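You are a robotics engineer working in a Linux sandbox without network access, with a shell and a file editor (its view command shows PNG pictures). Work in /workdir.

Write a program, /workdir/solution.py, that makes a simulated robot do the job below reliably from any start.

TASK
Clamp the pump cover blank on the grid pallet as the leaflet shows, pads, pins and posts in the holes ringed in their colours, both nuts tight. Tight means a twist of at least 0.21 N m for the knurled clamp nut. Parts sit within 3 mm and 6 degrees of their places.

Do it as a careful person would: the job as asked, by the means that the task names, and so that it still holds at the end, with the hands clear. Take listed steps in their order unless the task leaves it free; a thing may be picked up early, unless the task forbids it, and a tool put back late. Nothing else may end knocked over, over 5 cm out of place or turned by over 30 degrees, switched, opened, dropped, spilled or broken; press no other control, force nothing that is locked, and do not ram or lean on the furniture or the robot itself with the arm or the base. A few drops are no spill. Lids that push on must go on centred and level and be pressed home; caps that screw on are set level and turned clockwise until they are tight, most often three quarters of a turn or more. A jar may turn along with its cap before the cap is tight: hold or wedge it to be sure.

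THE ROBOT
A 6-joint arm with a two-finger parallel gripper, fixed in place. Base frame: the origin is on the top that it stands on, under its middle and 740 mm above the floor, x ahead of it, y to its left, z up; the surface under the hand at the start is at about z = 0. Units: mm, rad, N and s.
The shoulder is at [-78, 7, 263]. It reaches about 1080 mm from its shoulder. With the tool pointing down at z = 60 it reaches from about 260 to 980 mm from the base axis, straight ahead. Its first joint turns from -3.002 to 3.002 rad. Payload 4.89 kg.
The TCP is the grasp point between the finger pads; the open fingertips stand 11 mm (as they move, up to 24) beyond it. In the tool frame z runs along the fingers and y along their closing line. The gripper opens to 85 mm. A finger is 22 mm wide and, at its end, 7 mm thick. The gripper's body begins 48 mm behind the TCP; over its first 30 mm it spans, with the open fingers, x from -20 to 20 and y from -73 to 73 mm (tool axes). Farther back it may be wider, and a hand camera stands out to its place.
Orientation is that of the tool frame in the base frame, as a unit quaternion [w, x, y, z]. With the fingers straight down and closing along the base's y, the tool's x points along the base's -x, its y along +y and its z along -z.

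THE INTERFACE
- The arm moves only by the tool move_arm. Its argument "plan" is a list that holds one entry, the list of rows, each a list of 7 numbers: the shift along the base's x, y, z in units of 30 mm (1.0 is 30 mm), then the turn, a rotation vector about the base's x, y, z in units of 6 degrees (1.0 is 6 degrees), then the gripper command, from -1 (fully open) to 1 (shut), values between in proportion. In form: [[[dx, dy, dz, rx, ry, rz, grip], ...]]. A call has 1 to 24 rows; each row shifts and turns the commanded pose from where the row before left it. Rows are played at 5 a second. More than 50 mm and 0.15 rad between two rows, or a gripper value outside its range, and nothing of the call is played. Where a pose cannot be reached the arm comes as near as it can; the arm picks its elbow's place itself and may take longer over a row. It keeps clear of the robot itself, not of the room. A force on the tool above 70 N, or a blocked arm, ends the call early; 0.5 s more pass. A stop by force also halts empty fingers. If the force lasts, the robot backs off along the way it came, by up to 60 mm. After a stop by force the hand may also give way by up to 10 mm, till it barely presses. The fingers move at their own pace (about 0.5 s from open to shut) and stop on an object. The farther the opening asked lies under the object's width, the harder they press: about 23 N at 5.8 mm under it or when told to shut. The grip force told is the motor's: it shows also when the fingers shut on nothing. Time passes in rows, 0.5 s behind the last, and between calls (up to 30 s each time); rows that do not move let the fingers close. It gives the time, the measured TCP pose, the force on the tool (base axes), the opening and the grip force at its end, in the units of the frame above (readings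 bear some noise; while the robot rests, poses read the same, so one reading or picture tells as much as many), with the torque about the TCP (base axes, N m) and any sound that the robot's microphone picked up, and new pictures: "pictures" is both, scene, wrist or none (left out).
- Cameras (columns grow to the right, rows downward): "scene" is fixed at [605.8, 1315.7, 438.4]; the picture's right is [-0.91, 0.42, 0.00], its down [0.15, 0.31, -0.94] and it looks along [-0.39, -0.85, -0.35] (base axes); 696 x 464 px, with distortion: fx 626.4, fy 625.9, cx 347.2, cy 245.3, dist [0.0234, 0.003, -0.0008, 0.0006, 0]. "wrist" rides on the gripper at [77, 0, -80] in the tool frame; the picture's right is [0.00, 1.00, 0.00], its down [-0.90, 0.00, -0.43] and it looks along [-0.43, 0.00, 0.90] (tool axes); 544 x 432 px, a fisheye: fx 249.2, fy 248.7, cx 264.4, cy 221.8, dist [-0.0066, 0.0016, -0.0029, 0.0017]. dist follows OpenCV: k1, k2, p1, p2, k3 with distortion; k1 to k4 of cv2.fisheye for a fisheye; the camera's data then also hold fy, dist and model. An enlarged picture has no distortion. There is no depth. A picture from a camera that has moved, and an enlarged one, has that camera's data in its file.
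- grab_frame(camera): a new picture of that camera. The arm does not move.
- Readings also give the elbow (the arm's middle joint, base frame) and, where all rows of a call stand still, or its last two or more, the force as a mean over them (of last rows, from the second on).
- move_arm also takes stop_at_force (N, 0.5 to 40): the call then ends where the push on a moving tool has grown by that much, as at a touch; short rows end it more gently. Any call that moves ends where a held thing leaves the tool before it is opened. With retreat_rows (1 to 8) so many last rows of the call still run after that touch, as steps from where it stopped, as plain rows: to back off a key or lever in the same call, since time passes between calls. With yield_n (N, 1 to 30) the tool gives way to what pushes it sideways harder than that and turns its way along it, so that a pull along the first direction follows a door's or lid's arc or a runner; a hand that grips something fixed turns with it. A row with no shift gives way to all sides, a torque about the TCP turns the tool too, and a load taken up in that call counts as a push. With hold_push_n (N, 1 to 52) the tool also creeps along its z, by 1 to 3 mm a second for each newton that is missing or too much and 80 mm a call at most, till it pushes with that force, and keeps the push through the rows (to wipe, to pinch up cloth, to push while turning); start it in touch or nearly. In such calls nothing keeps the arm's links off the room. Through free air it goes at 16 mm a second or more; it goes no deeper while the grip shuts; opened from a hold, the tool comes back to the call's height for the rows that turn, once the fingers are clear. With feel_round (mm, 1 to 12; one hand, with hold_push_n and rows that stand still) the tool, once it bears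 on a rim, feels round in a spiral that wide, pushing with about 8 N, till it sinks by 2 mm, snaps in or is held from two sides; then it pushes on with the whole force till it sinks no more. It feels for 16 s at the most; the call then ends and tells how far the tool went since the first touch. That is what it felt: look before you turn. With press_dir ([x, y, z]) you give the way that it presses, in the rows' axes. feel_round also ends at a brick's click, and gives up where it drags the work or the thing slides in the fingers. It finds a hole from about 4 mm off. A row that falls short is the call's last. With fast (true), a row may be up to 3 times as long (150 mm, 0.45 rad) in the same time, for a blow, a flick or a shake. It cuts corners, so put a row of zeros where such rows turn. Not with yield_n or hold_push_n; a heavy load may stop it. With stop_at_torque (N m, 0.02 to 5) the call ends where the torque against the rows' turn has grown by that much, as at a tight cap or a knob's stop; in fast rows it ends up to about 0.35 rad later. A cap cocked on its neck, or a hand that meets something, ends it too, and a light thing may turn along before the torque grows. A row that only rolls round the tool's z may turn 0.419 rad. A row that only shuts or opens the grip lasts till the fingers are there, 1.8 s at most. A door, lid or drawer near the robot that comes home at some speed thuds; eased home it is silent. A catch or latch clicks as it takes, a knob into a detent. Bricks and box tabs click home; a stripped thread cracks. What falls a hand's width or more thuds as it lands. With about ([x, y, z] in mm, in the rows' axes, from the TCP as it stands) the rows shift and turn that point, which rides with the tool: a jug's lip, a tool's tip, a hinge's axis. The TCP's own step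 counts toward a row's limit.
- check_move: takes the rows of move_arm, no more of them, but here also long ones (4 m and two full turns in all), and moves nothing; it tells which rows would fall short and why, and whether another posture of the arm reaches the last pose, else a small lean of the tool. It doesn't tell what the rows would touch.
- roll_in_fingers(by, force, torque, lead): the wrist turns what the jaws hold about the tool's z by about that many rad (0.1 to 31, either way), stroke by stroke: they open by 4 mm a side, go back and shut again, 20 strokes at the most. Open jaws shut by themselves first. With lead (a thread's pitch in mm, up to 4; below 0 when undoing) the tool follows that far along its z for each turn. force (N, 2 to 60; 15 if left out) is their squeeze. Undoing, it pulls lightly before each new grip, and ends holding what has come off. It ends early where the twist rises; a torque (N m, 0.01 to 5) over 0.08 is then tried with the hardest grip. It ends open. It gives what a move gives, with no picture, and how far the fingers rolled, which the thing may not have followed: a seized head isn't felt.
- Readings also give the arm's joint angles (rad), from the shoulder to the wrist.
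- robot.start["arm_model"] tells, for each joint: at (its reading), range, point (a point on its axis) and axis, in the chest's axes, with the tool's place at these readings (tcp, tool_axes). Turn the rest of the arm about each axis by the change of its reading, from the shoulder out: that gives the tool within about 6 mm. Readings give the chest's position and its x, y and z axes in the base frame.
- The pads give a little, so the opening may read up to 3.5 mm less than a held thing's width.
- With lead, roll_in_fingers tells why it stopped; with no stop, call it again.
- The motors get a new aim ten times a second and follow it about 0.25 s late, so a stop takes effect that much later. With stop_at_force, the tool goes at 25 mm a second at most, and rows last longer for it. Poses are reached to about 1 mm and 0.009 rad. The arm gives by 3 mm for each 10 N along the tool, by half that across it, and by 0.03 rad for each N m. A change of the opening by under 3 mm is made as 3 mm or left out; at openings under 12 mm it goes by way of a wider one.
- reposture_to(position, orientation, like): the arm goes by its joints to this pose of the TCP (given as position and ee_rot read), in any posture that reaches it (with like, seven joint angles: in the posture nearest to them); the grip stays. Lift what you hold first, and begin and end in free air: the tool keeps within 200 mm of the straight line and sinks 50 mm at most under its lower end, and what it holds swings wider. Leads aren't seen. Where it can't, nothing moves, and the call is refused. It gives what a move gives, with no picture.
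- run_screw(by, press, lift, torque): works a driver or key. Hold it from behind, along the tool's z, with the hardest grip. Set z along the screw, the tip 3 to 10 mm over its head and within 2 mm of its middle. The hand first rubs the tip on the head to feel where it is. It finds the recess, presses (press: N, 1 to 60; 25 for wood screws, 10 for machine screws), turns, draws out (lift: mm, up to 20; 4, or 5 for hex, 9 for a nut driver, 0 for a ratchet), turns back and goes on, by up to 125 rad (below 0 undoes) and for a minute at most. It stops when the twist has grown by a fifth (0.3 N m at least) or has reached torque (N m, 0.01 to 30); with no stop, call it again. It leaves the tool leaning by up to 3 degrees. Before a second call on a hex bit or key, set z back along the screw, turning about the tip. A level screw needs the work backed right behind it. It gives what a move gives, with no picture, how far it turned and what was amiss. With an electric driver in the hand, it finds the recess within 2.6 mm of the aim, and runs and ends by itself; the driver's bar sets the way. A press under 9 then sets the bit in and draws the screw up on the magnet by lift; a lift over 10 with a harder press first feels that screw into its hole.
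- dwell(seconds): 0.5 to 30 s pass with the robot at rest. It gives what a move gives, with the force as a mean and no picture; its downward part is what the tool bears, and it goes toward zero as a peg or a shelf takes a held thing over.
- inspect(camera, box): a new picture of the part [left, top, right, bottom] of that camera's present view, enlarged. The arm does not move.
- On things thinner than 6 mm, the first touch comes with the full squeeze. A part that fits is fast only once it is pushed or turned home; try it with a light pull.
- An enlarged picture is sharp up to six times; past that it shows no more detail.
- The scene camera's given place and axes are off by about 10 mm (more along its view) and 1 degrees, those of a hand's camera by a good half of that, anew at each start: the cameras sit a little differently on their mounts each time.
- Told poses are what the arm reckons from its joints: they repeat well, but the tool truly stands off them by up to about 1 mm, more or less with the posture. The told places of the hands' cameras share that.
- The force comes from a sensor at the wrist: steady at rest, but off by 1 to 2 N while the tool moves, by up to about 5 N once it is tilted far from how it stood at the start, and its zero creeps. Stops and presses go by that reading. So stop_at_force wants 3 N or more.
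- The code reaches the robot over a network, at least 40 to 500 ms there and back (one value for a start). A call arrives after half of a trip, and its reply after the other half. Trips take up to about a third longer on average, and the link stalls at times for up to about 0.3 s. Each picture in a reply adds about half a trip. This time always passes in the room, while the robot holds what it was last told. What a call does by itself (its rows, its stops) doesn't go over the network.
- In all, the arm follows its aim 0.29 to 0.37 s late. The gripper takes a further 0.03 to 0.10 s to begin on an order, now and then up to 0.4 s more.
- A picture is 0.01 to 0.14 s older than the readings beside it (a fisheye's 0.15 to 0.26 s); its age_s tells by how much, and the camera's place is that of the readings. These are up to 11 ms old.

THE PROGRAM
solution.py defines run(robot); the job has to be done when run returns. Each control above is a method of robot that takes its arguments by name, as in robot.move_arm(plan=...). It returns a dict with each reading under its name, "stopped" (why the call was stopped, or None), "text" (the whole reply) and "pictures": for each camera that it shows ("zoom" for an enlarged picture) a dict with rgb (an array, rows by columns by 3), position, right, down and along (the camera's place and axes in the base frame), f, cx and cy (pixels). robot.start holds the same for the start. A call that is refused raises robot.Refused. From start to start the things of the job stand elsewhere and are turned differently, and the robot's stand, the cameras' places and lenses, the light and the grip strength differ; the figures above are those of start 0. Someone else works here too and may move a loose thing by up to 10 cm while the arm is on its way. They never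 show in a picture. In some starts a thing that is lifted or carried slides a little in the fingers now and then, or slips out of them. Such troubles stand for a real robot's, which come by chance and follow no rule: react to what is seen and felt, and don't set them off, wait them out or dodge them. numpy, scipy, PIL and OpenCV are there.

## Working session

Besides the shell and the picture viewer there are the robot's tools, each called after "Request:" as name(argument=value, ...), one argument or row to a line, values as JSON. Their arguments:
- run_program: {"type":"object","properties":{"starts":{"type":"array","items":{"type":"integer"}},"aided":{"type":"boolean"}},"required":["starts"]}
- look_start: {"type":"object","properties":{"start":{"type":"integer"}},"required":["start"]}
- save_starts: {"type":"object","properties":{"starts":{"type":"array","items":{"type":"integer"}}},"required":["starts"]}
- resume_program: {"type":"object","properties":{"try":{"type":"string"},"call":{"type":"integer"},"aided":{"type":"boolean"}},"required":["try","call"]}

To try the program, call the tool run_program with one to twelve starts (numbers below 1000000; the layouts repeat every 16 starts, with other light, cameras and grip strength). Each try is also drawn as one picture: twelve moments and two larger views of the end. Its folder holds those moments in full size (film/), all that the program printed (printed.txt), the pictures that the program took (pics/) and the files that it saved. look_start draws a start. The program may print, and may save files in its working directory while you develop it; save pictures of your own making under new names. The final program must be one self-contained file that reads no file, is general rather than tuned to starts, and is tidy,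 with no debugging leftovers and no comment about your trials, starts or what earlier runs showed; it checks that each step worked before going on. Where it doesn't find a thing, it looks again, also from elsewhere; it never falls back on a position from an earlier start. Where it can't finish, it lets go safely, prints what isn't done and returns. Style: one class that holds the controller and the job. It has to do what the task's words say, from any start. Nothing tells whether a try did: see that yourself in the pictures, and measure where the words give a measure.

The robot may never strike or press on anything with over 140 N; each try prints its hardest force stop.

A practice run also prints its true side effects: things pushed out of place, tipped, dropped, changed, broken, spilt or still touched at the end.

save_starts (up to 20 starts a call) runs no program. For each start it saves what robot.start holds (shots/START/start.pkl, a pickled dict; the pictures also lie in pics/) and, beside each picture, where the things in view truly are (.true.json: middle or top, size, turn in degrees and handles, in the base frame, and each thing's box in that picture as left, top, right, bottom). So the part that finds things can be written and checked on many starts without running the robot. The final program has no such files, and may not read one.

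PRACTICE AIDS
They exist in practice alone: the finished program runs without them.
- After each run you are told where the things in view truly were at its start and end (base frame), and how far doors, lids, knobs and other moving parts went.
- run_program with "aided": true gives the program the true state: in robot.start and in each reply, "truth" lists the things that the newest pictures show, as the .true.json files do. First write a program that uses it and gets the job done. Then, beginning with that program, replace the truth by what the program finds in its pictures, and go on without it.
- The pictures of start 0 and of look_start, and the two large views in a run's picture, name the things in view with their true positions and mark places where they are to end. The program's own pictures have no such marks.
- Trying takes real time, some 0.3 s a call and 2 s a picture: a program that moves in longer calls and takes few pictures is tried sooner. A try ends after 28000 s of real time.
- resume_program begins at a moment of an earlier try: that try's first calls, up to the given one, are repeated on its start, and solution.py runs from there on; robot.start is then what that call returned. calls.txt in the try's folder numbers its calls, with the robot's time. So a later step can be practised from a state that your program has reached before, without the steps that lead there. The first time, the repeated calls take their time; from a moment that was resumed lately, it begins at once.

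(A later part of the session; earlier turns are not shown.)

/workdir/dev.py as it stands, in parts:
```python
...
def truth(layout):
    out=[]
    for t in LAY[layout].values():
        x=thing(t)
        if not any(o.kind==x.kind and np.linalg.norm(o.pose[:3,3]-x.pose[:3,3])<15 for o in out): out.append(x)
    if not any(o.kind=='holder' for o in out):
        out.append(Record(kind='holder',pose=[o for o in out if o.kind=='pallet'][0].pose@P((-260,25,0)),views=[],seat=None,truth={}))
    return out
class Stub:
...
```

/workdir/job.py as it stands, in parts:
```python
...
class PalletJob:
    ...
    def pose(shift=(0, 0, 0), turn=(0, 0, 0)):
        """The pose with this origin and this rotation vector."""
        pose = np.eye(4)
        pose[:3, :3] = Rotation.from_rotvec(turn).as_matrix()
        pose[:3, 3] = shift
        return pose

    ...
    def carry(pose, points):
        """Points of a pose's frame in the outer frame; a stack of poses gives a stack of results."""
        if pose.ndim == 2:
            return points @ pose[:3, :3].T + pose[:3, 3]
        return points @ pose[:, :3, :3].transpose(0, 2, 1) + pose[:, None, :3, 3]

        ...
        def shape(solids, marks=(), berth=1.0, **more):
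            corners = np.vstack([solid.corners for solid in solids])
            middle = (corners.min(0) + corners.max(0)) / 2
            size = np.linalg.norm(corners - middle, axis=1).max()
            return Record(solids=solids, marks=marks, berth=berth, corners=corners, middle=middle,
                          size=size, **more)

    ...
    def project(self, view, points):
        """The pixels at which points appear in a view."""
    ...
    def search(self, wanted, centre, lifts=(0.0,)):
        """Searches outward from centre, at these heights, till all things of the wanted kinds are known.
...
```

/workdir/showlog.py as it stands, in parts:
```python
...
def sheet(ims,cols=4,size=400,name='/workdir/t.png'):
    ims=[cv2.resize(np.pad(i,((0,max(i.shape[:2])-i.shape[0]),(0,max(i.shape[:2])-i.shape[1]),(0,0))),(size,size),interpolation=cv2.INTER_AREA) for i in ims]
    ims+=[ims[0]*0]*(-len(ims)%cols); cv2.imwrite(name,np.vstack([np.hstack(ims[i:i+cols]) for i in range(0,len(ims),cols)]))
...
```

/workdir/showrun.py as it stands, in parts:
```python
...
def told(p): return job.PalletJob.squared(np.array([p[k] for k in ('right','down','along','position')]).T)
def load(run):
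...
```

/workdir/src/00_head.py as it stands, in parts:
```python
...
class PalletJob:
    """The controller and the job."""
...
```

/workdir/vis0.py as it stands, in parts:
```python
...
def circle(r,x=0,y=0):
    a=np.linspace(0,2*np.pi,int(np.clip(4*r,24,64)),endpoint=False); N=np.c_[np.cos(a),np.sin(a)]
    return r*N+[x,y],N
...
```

View /workdir/t.png

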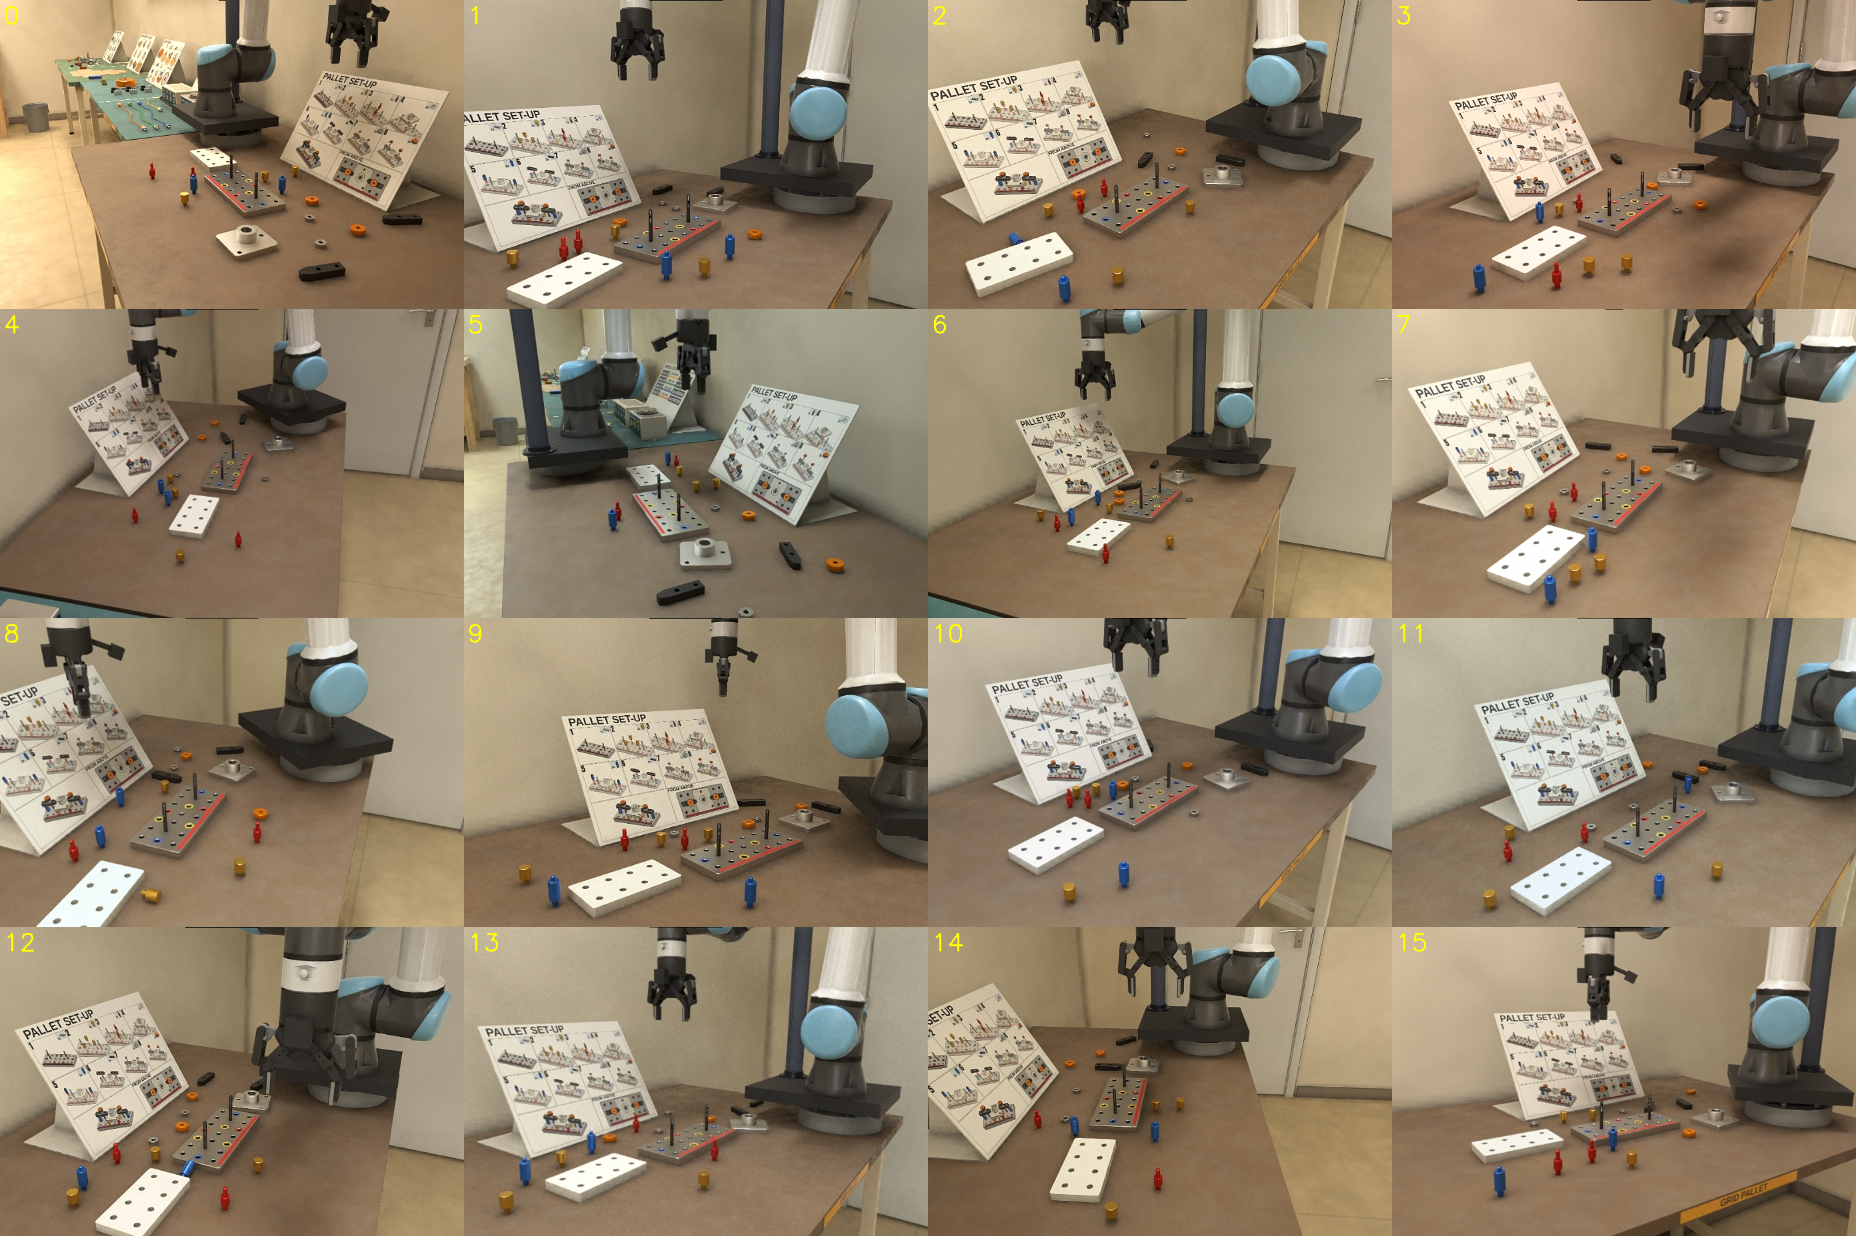

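```bash
cd /workdir && cat > t_b.py <<'E'
from showrun import *
np.set_printoptions(precision=2,suppress=True,linewidth=200)
j=job.PalletJob(Stub(0)); ims=[]
for n in range(16):
    T=truth(n); L=[t for t in T if t.kind=='leaflet'][0]; Pp=[t for t in T if t.kind=='pallet'][0]
    inv=np.linalg.inv(L.pose); rel=np.linalg.inv(Pp.pose)@L.pose
    parts=np.array([j.carry(inv,t.pose[:3,3]) for t in T if t.kind in job.PARTS])
    print(n,'leaflet in pallet',rel[:2,3].round(),np.degrees(np.arctan2(rel[1,0],rel[0,0])).round(),'parts back',parts[:,0].max().round(),'side',parts[:,2].min().round(),parts[:,2].max().round(),'shoulder',j.carry(inv,job.SHOULDER)[[0,2]].round(), 'pallet',j.carry(inv,Pp.pose[:3,3])[[0,2]].round())
    if n not in(0,4,5,6,13,14): continue
    d=pickle.load(open(f'shots/{n}/start.pkl','rb')); p=d['pictures']['scene']; im=p['rgb'][...,::-1].copy()
    v=Record(camera=told(p),lens=dict(f=p['f'],cx=p['cx'],cy=p['cy']))
    for x,col in (100,(0,255,0)),(150,(0,0,255)),(200,(255,0,0)):
        for q in j.project(v,j.carry(L.pose,np.array([(x,0,z) for z in range(-900,900,20)],float))): cv2.circle(im,(int(q[0]),int(q[1])),1,col,-1)
    for z,col in (-700,(0,255,0)),(-800,(0,0,255)),(-900,(255,0,0)),(700,(0,255,0)),(800,(0,0,255)),(900,(255,0,0)):
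        for q in j.project(v,j.carry(L.pose,np.array([(x,0,z) for x in range(-700,200,20)],float))):
            if abs(q).max()<2000: cv2.circle(im,(int(q[0]),int(q[1])),1,col,-1)
    ims.append(im)
cv2.imwrite('t.png',np.vstack([np.hstack(ims[i:i+2]) for i in range(0,6,2)]))
E
python3 t_b.py
```

```text
0 leaflet in pallet [ 19. 330.] 94.0 parts back -104.0 side -251.0 326.0 shoulder [-182. -483.] pallet [-328.  -42.]
1 leaflet in pallet [-31. 321.] 87.0 parts back -57.0 side -229.0 418.0 shoulder [-473.  446.] pallet [-319.   48.]
2 leaflet in pallet [-43. 301.] 88.0 parts back -25.0 side -249.0 397.0 shoulder [-459.  499.] pallet [-299.   53.]
3 leaflet in pallet [ -2. 304.] 97.0 parts back -84.0 side -437.0 356.0 shoulder [-579.  374.] pallet [-302.  -35.]
4 leaflet in pallet [ 11. 321.] 84.0 parts back -135.0 side -416.0 441.0 shoulder [-410.  441.] pallet [-320.   22.]
5 leaflet in pallet [-44. 325.] 93.0 parts back -137.0 side -330.0 419.0 shoulder [-416. -478.] pallet [-327.   27.]
6 leaflet in pallet [ 57. 293.] 87.0 parts back -70.0 side -401.0 356.0 shoulder [-397.  404.] pallet [-296.  -42.]
7 leaflet in pallet [  7. 329.] 94.0 parts back -116.0 side -378.0 346.0 shoulder [-579.  343.] pallet [-328.  -30.]
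8 leaflet in pallet [  0. 288.] 90.0 parts back -104.0 side -234.0 384.0 shoulder [-471.  358.] pallet [-288.    0.]
9 leaflet in pallet [  2. 310.] 90.0 parts back -82.0 side -384.0 396.0 shoulder [-493.  305.] pallet [-310.   -2.]
10 leaflet in pallet [ 33. 290.] 90.0 parts back -38.0 side -389.0 299.0 shoulder [-465.  407.] pallet [-290.  -33.]
11 leaflet in pallet [ 27. 304.] 88.0 parts back -47.0 side -404.0 399.0 shoulder [-464.  429.] pallet [-305.  -16.]
12 leaflet in pallet [ 25. 295.] 90.0 parts back -119.0 side -335.0 300.0 shoulder [-520.  315.] pallet [-295.  -25.]
13 leaflet in pallet [-67. 303.] 91.0 parts back -105.0 side -369.0 515.0 shoulder [-535.  398.] pallet [-304.   62.]Traceback (most recent call last):
  File "/workdir/t_b.py", line 5, in <module>
    T=truth(n); L=[t for t in T if t.kind=='leaflet'][0]; Pp=[t for t in T if t.kind=='pallet'][0]
                  ~~~~~~~~~~~~~~~~~~~~~~~~~~~~~~~~~~~^^^
IndexError: list index out of range
```

View /workdir/t.png

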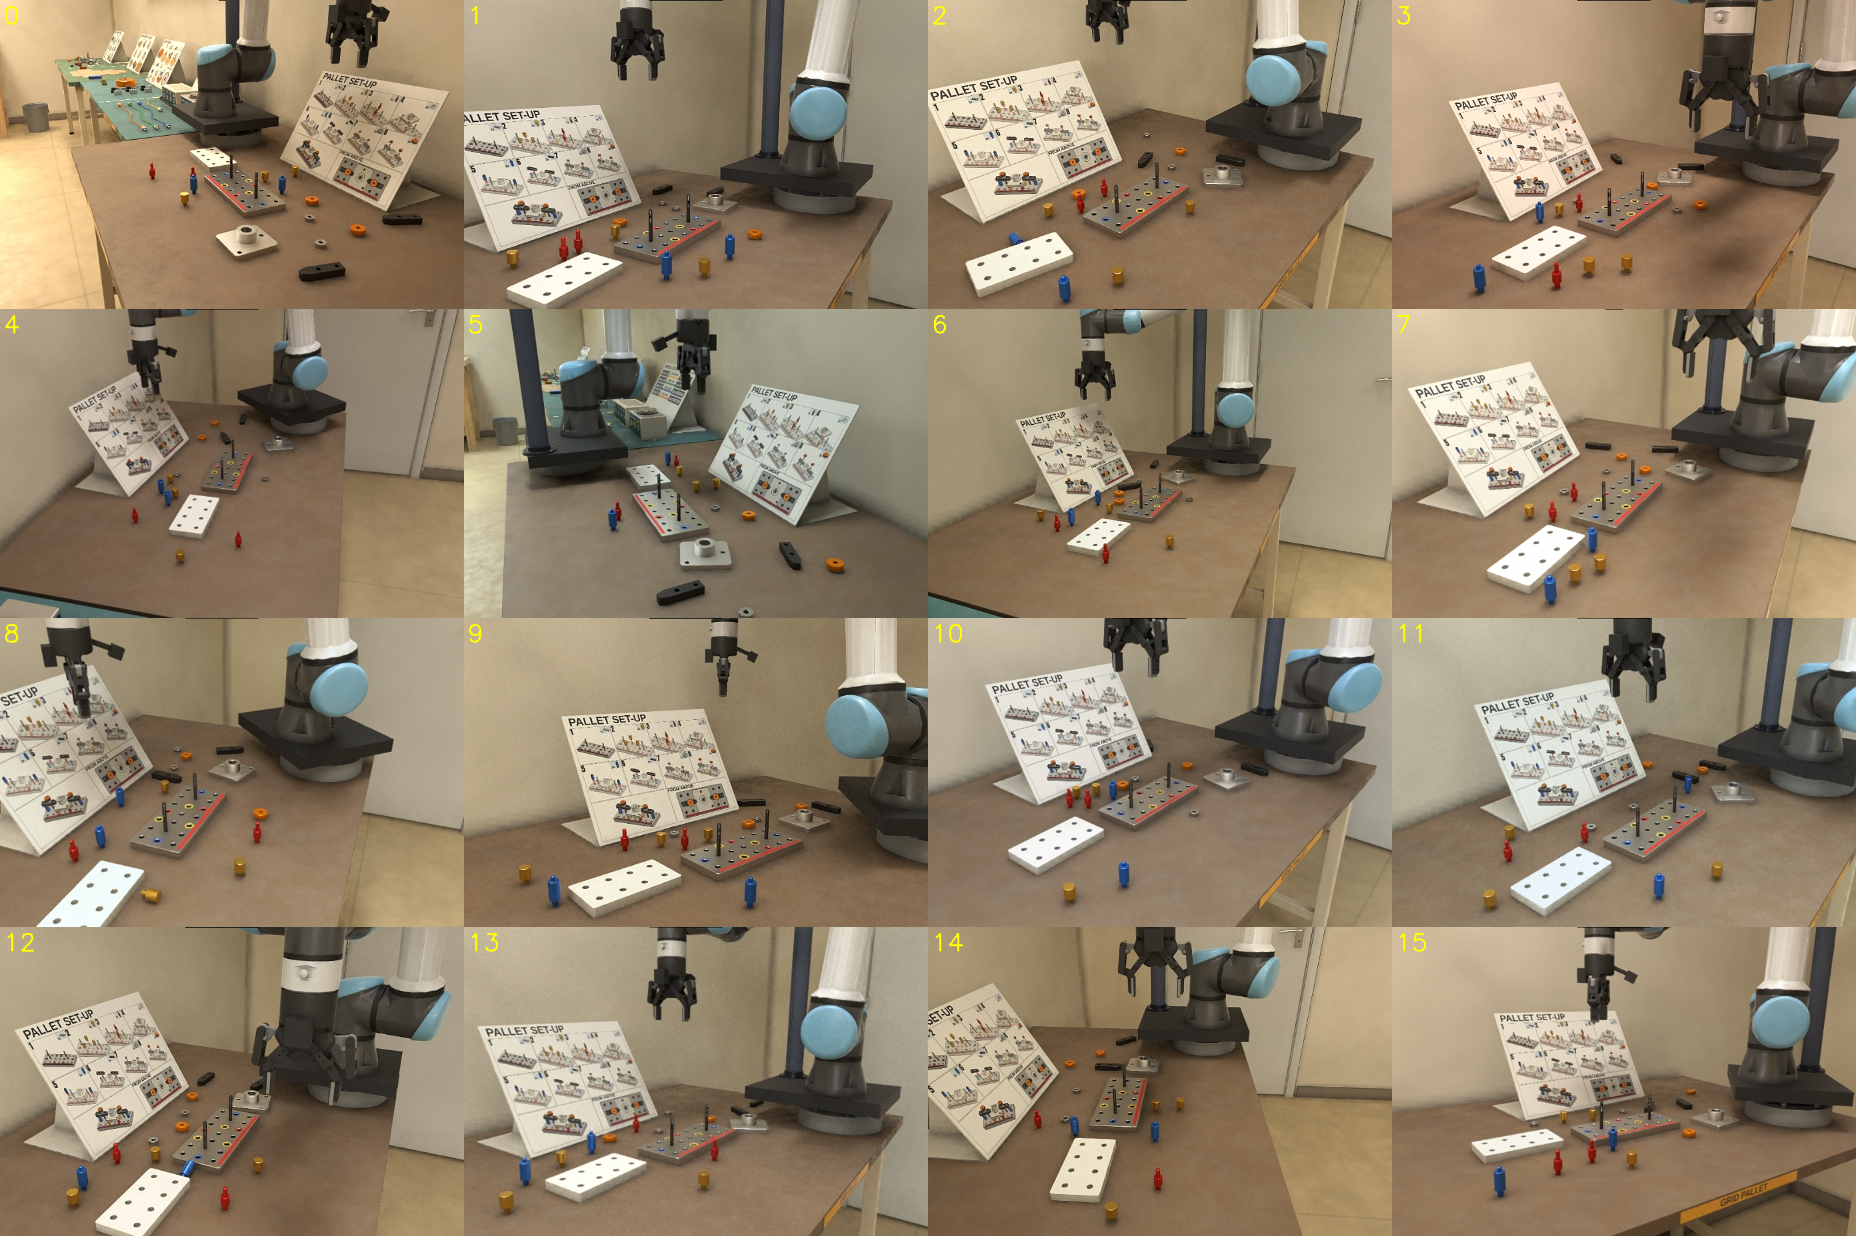

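```bash
cd /workdir && sed -i 's/for n in range(16):/for n in (0,4,5,6,13,8):/; s/    print(n,.*//; s/if n not in(0,4,5,6,13,14)/if 0/' t_b.py && python3 t_b.py && echo ok
```

```text
ok
```

View /workdir/t.png

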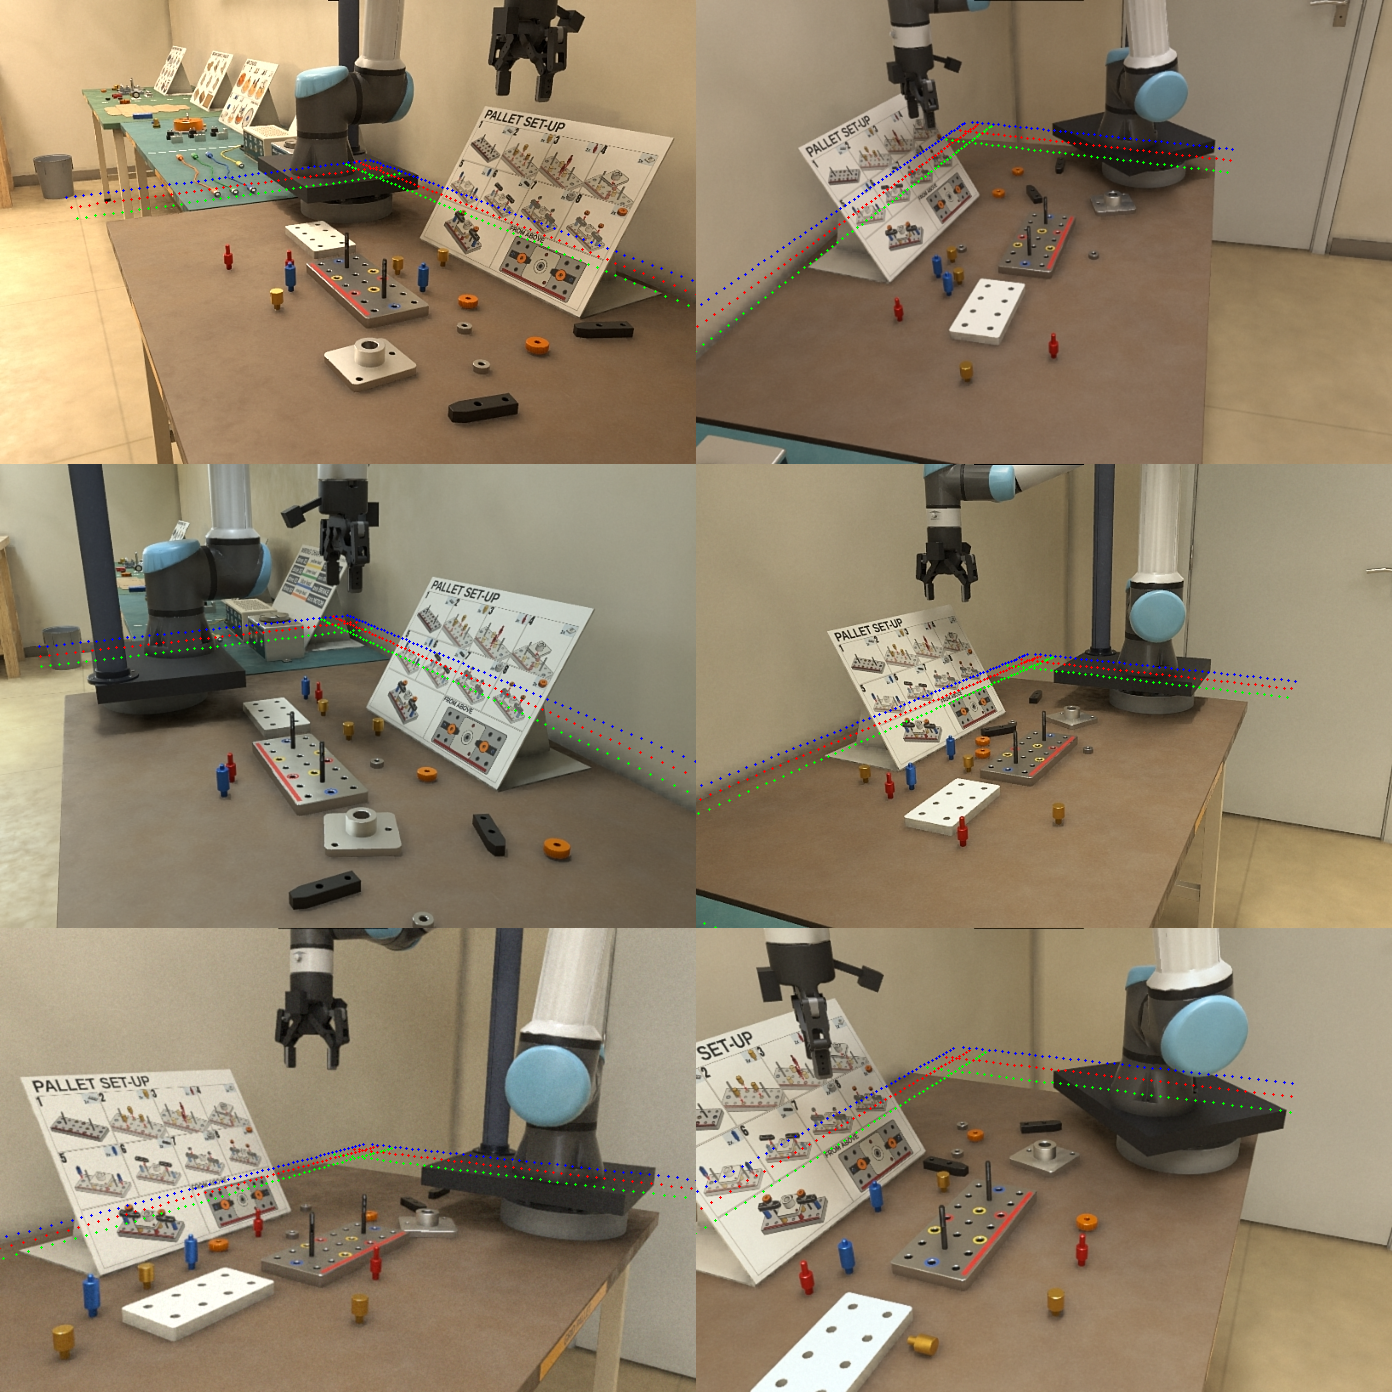

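```bash
cd /workdir
grep -h 'passed its limit' runs/0{1[5-9],2}*/trace.txt | grep TEXT | cut -c1-120; grep -hc ' feel ' runs/02[01]*/trace.txt | paste -sd+ | bc
python3 - <<'E'
import re,glob,collections,numpy as np
D=collections.defaultdict(list)
for f in glob.glob('/workdir/runs/02[01]*/trace.txt')+glob.glob('/workdir/runs/019*/trace.txt'):
    L=open(f).read().split('\n'); best={}
    for i,l in enumerate(L):
        m=re.search(r'fit (\w+) pic(\d+) m=([\d.]+)',l)
        if m: k=(m[1],m[2]); best[k]=(max(best.get(k,(0,))[0],float(m[3])),'mount' in L[i+1] or 'end' in L[i+1])
    for (k,_),(m,seat) in best.items(): D[k,seat].append(m)
for k in sorted(D): print(k,len(D[k]),np.sort(D[k])[:6],np.median(D[k]))
E
ls runs/021_start16/pics | wc -l; python3 - <<'E'
import sys; sys.path.insert(0,'/workdir')
from showrun import *
j,at,log=load('021_start16')
idx=[i for i,e in enumerate(log) if any(k=='nut' and h for k,_,_,h in e['things'])]
print(idx,len(log))
ims=[]
for i in [idx[0]-1,idx[0],idx[-1]+1,len(log)-1]:
    v=at(i); ims.append(v.lens['rgb'][...,::-1].copy())
d=pickle.load(open('/workdir/shots/5/start.pkl','rb'))['pictures']['scene']['rgb'][...,::-1]
ims.append(cv2.resize(d[370:410,535:580],(544,544),interpolation=cv2.INTER_CUBIC))
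sheet(ims[:3],3,500)
E
```

```text
[ 196    368s  253r]   TEXT [357.64  88.19  43.32] 15.6 ['stops so far: 1, the hardest at 70 N', 'stopped in row 5: the 
('arm', False) 48 [0.71 0.74 0.75 0.75 0.76 0.76] 0.8
('arm', True) 28 [0.7  0.78 0.79 0.82 0.83 0.83] 0.87
('blank', False) 20 [0.76 0.77 0.77 0.78 0.78 0.79] 0.815
('blank', True) 14 [0.59 0.71 0.71 0.71 0.72 0.72] 0.73
('nut', False) 80 [0.79 0.82 0.83 0.83 0.83 0.83] 0.9
('nut', True) 31 [0.83 0.87 0.87 0.88 0.88 0.88] 0.9
('pad', False) 45 [0.52 0.8  0.81 0.85 0.86 0.87] 0.9
('pad', True) 42 [0.72 0.73 0.74 0.77 0.77 0.77] 0.84
('pallet', False) 224 [0.58 0.62 0.65 0.65 0.69 0.69] 0.83
('pin', False) 35 [0.34 0.82 0.83 0.83 0.85 0.85] 0.88
('pin', True) 28 [0.83 0.83 0.83 0.84 0.84 0.84] 0.86
('post', False) 34 [0.28 0.78 0.81 0.82 0.82 0.84] 0.87
('post', True) 27 [0.79 0.79 0.81 0.83 0.83 0.83] 0.85
('washer', False) 41 [0.73 0.73 0.73 0.74 0.75 0.75] 0.82
('washer', True) 28 [0.57 0.59 0.64 0.66 0.67 0.67] 0.735
186
[71, 73, 75, 78] 84bash: bc: command not found
```

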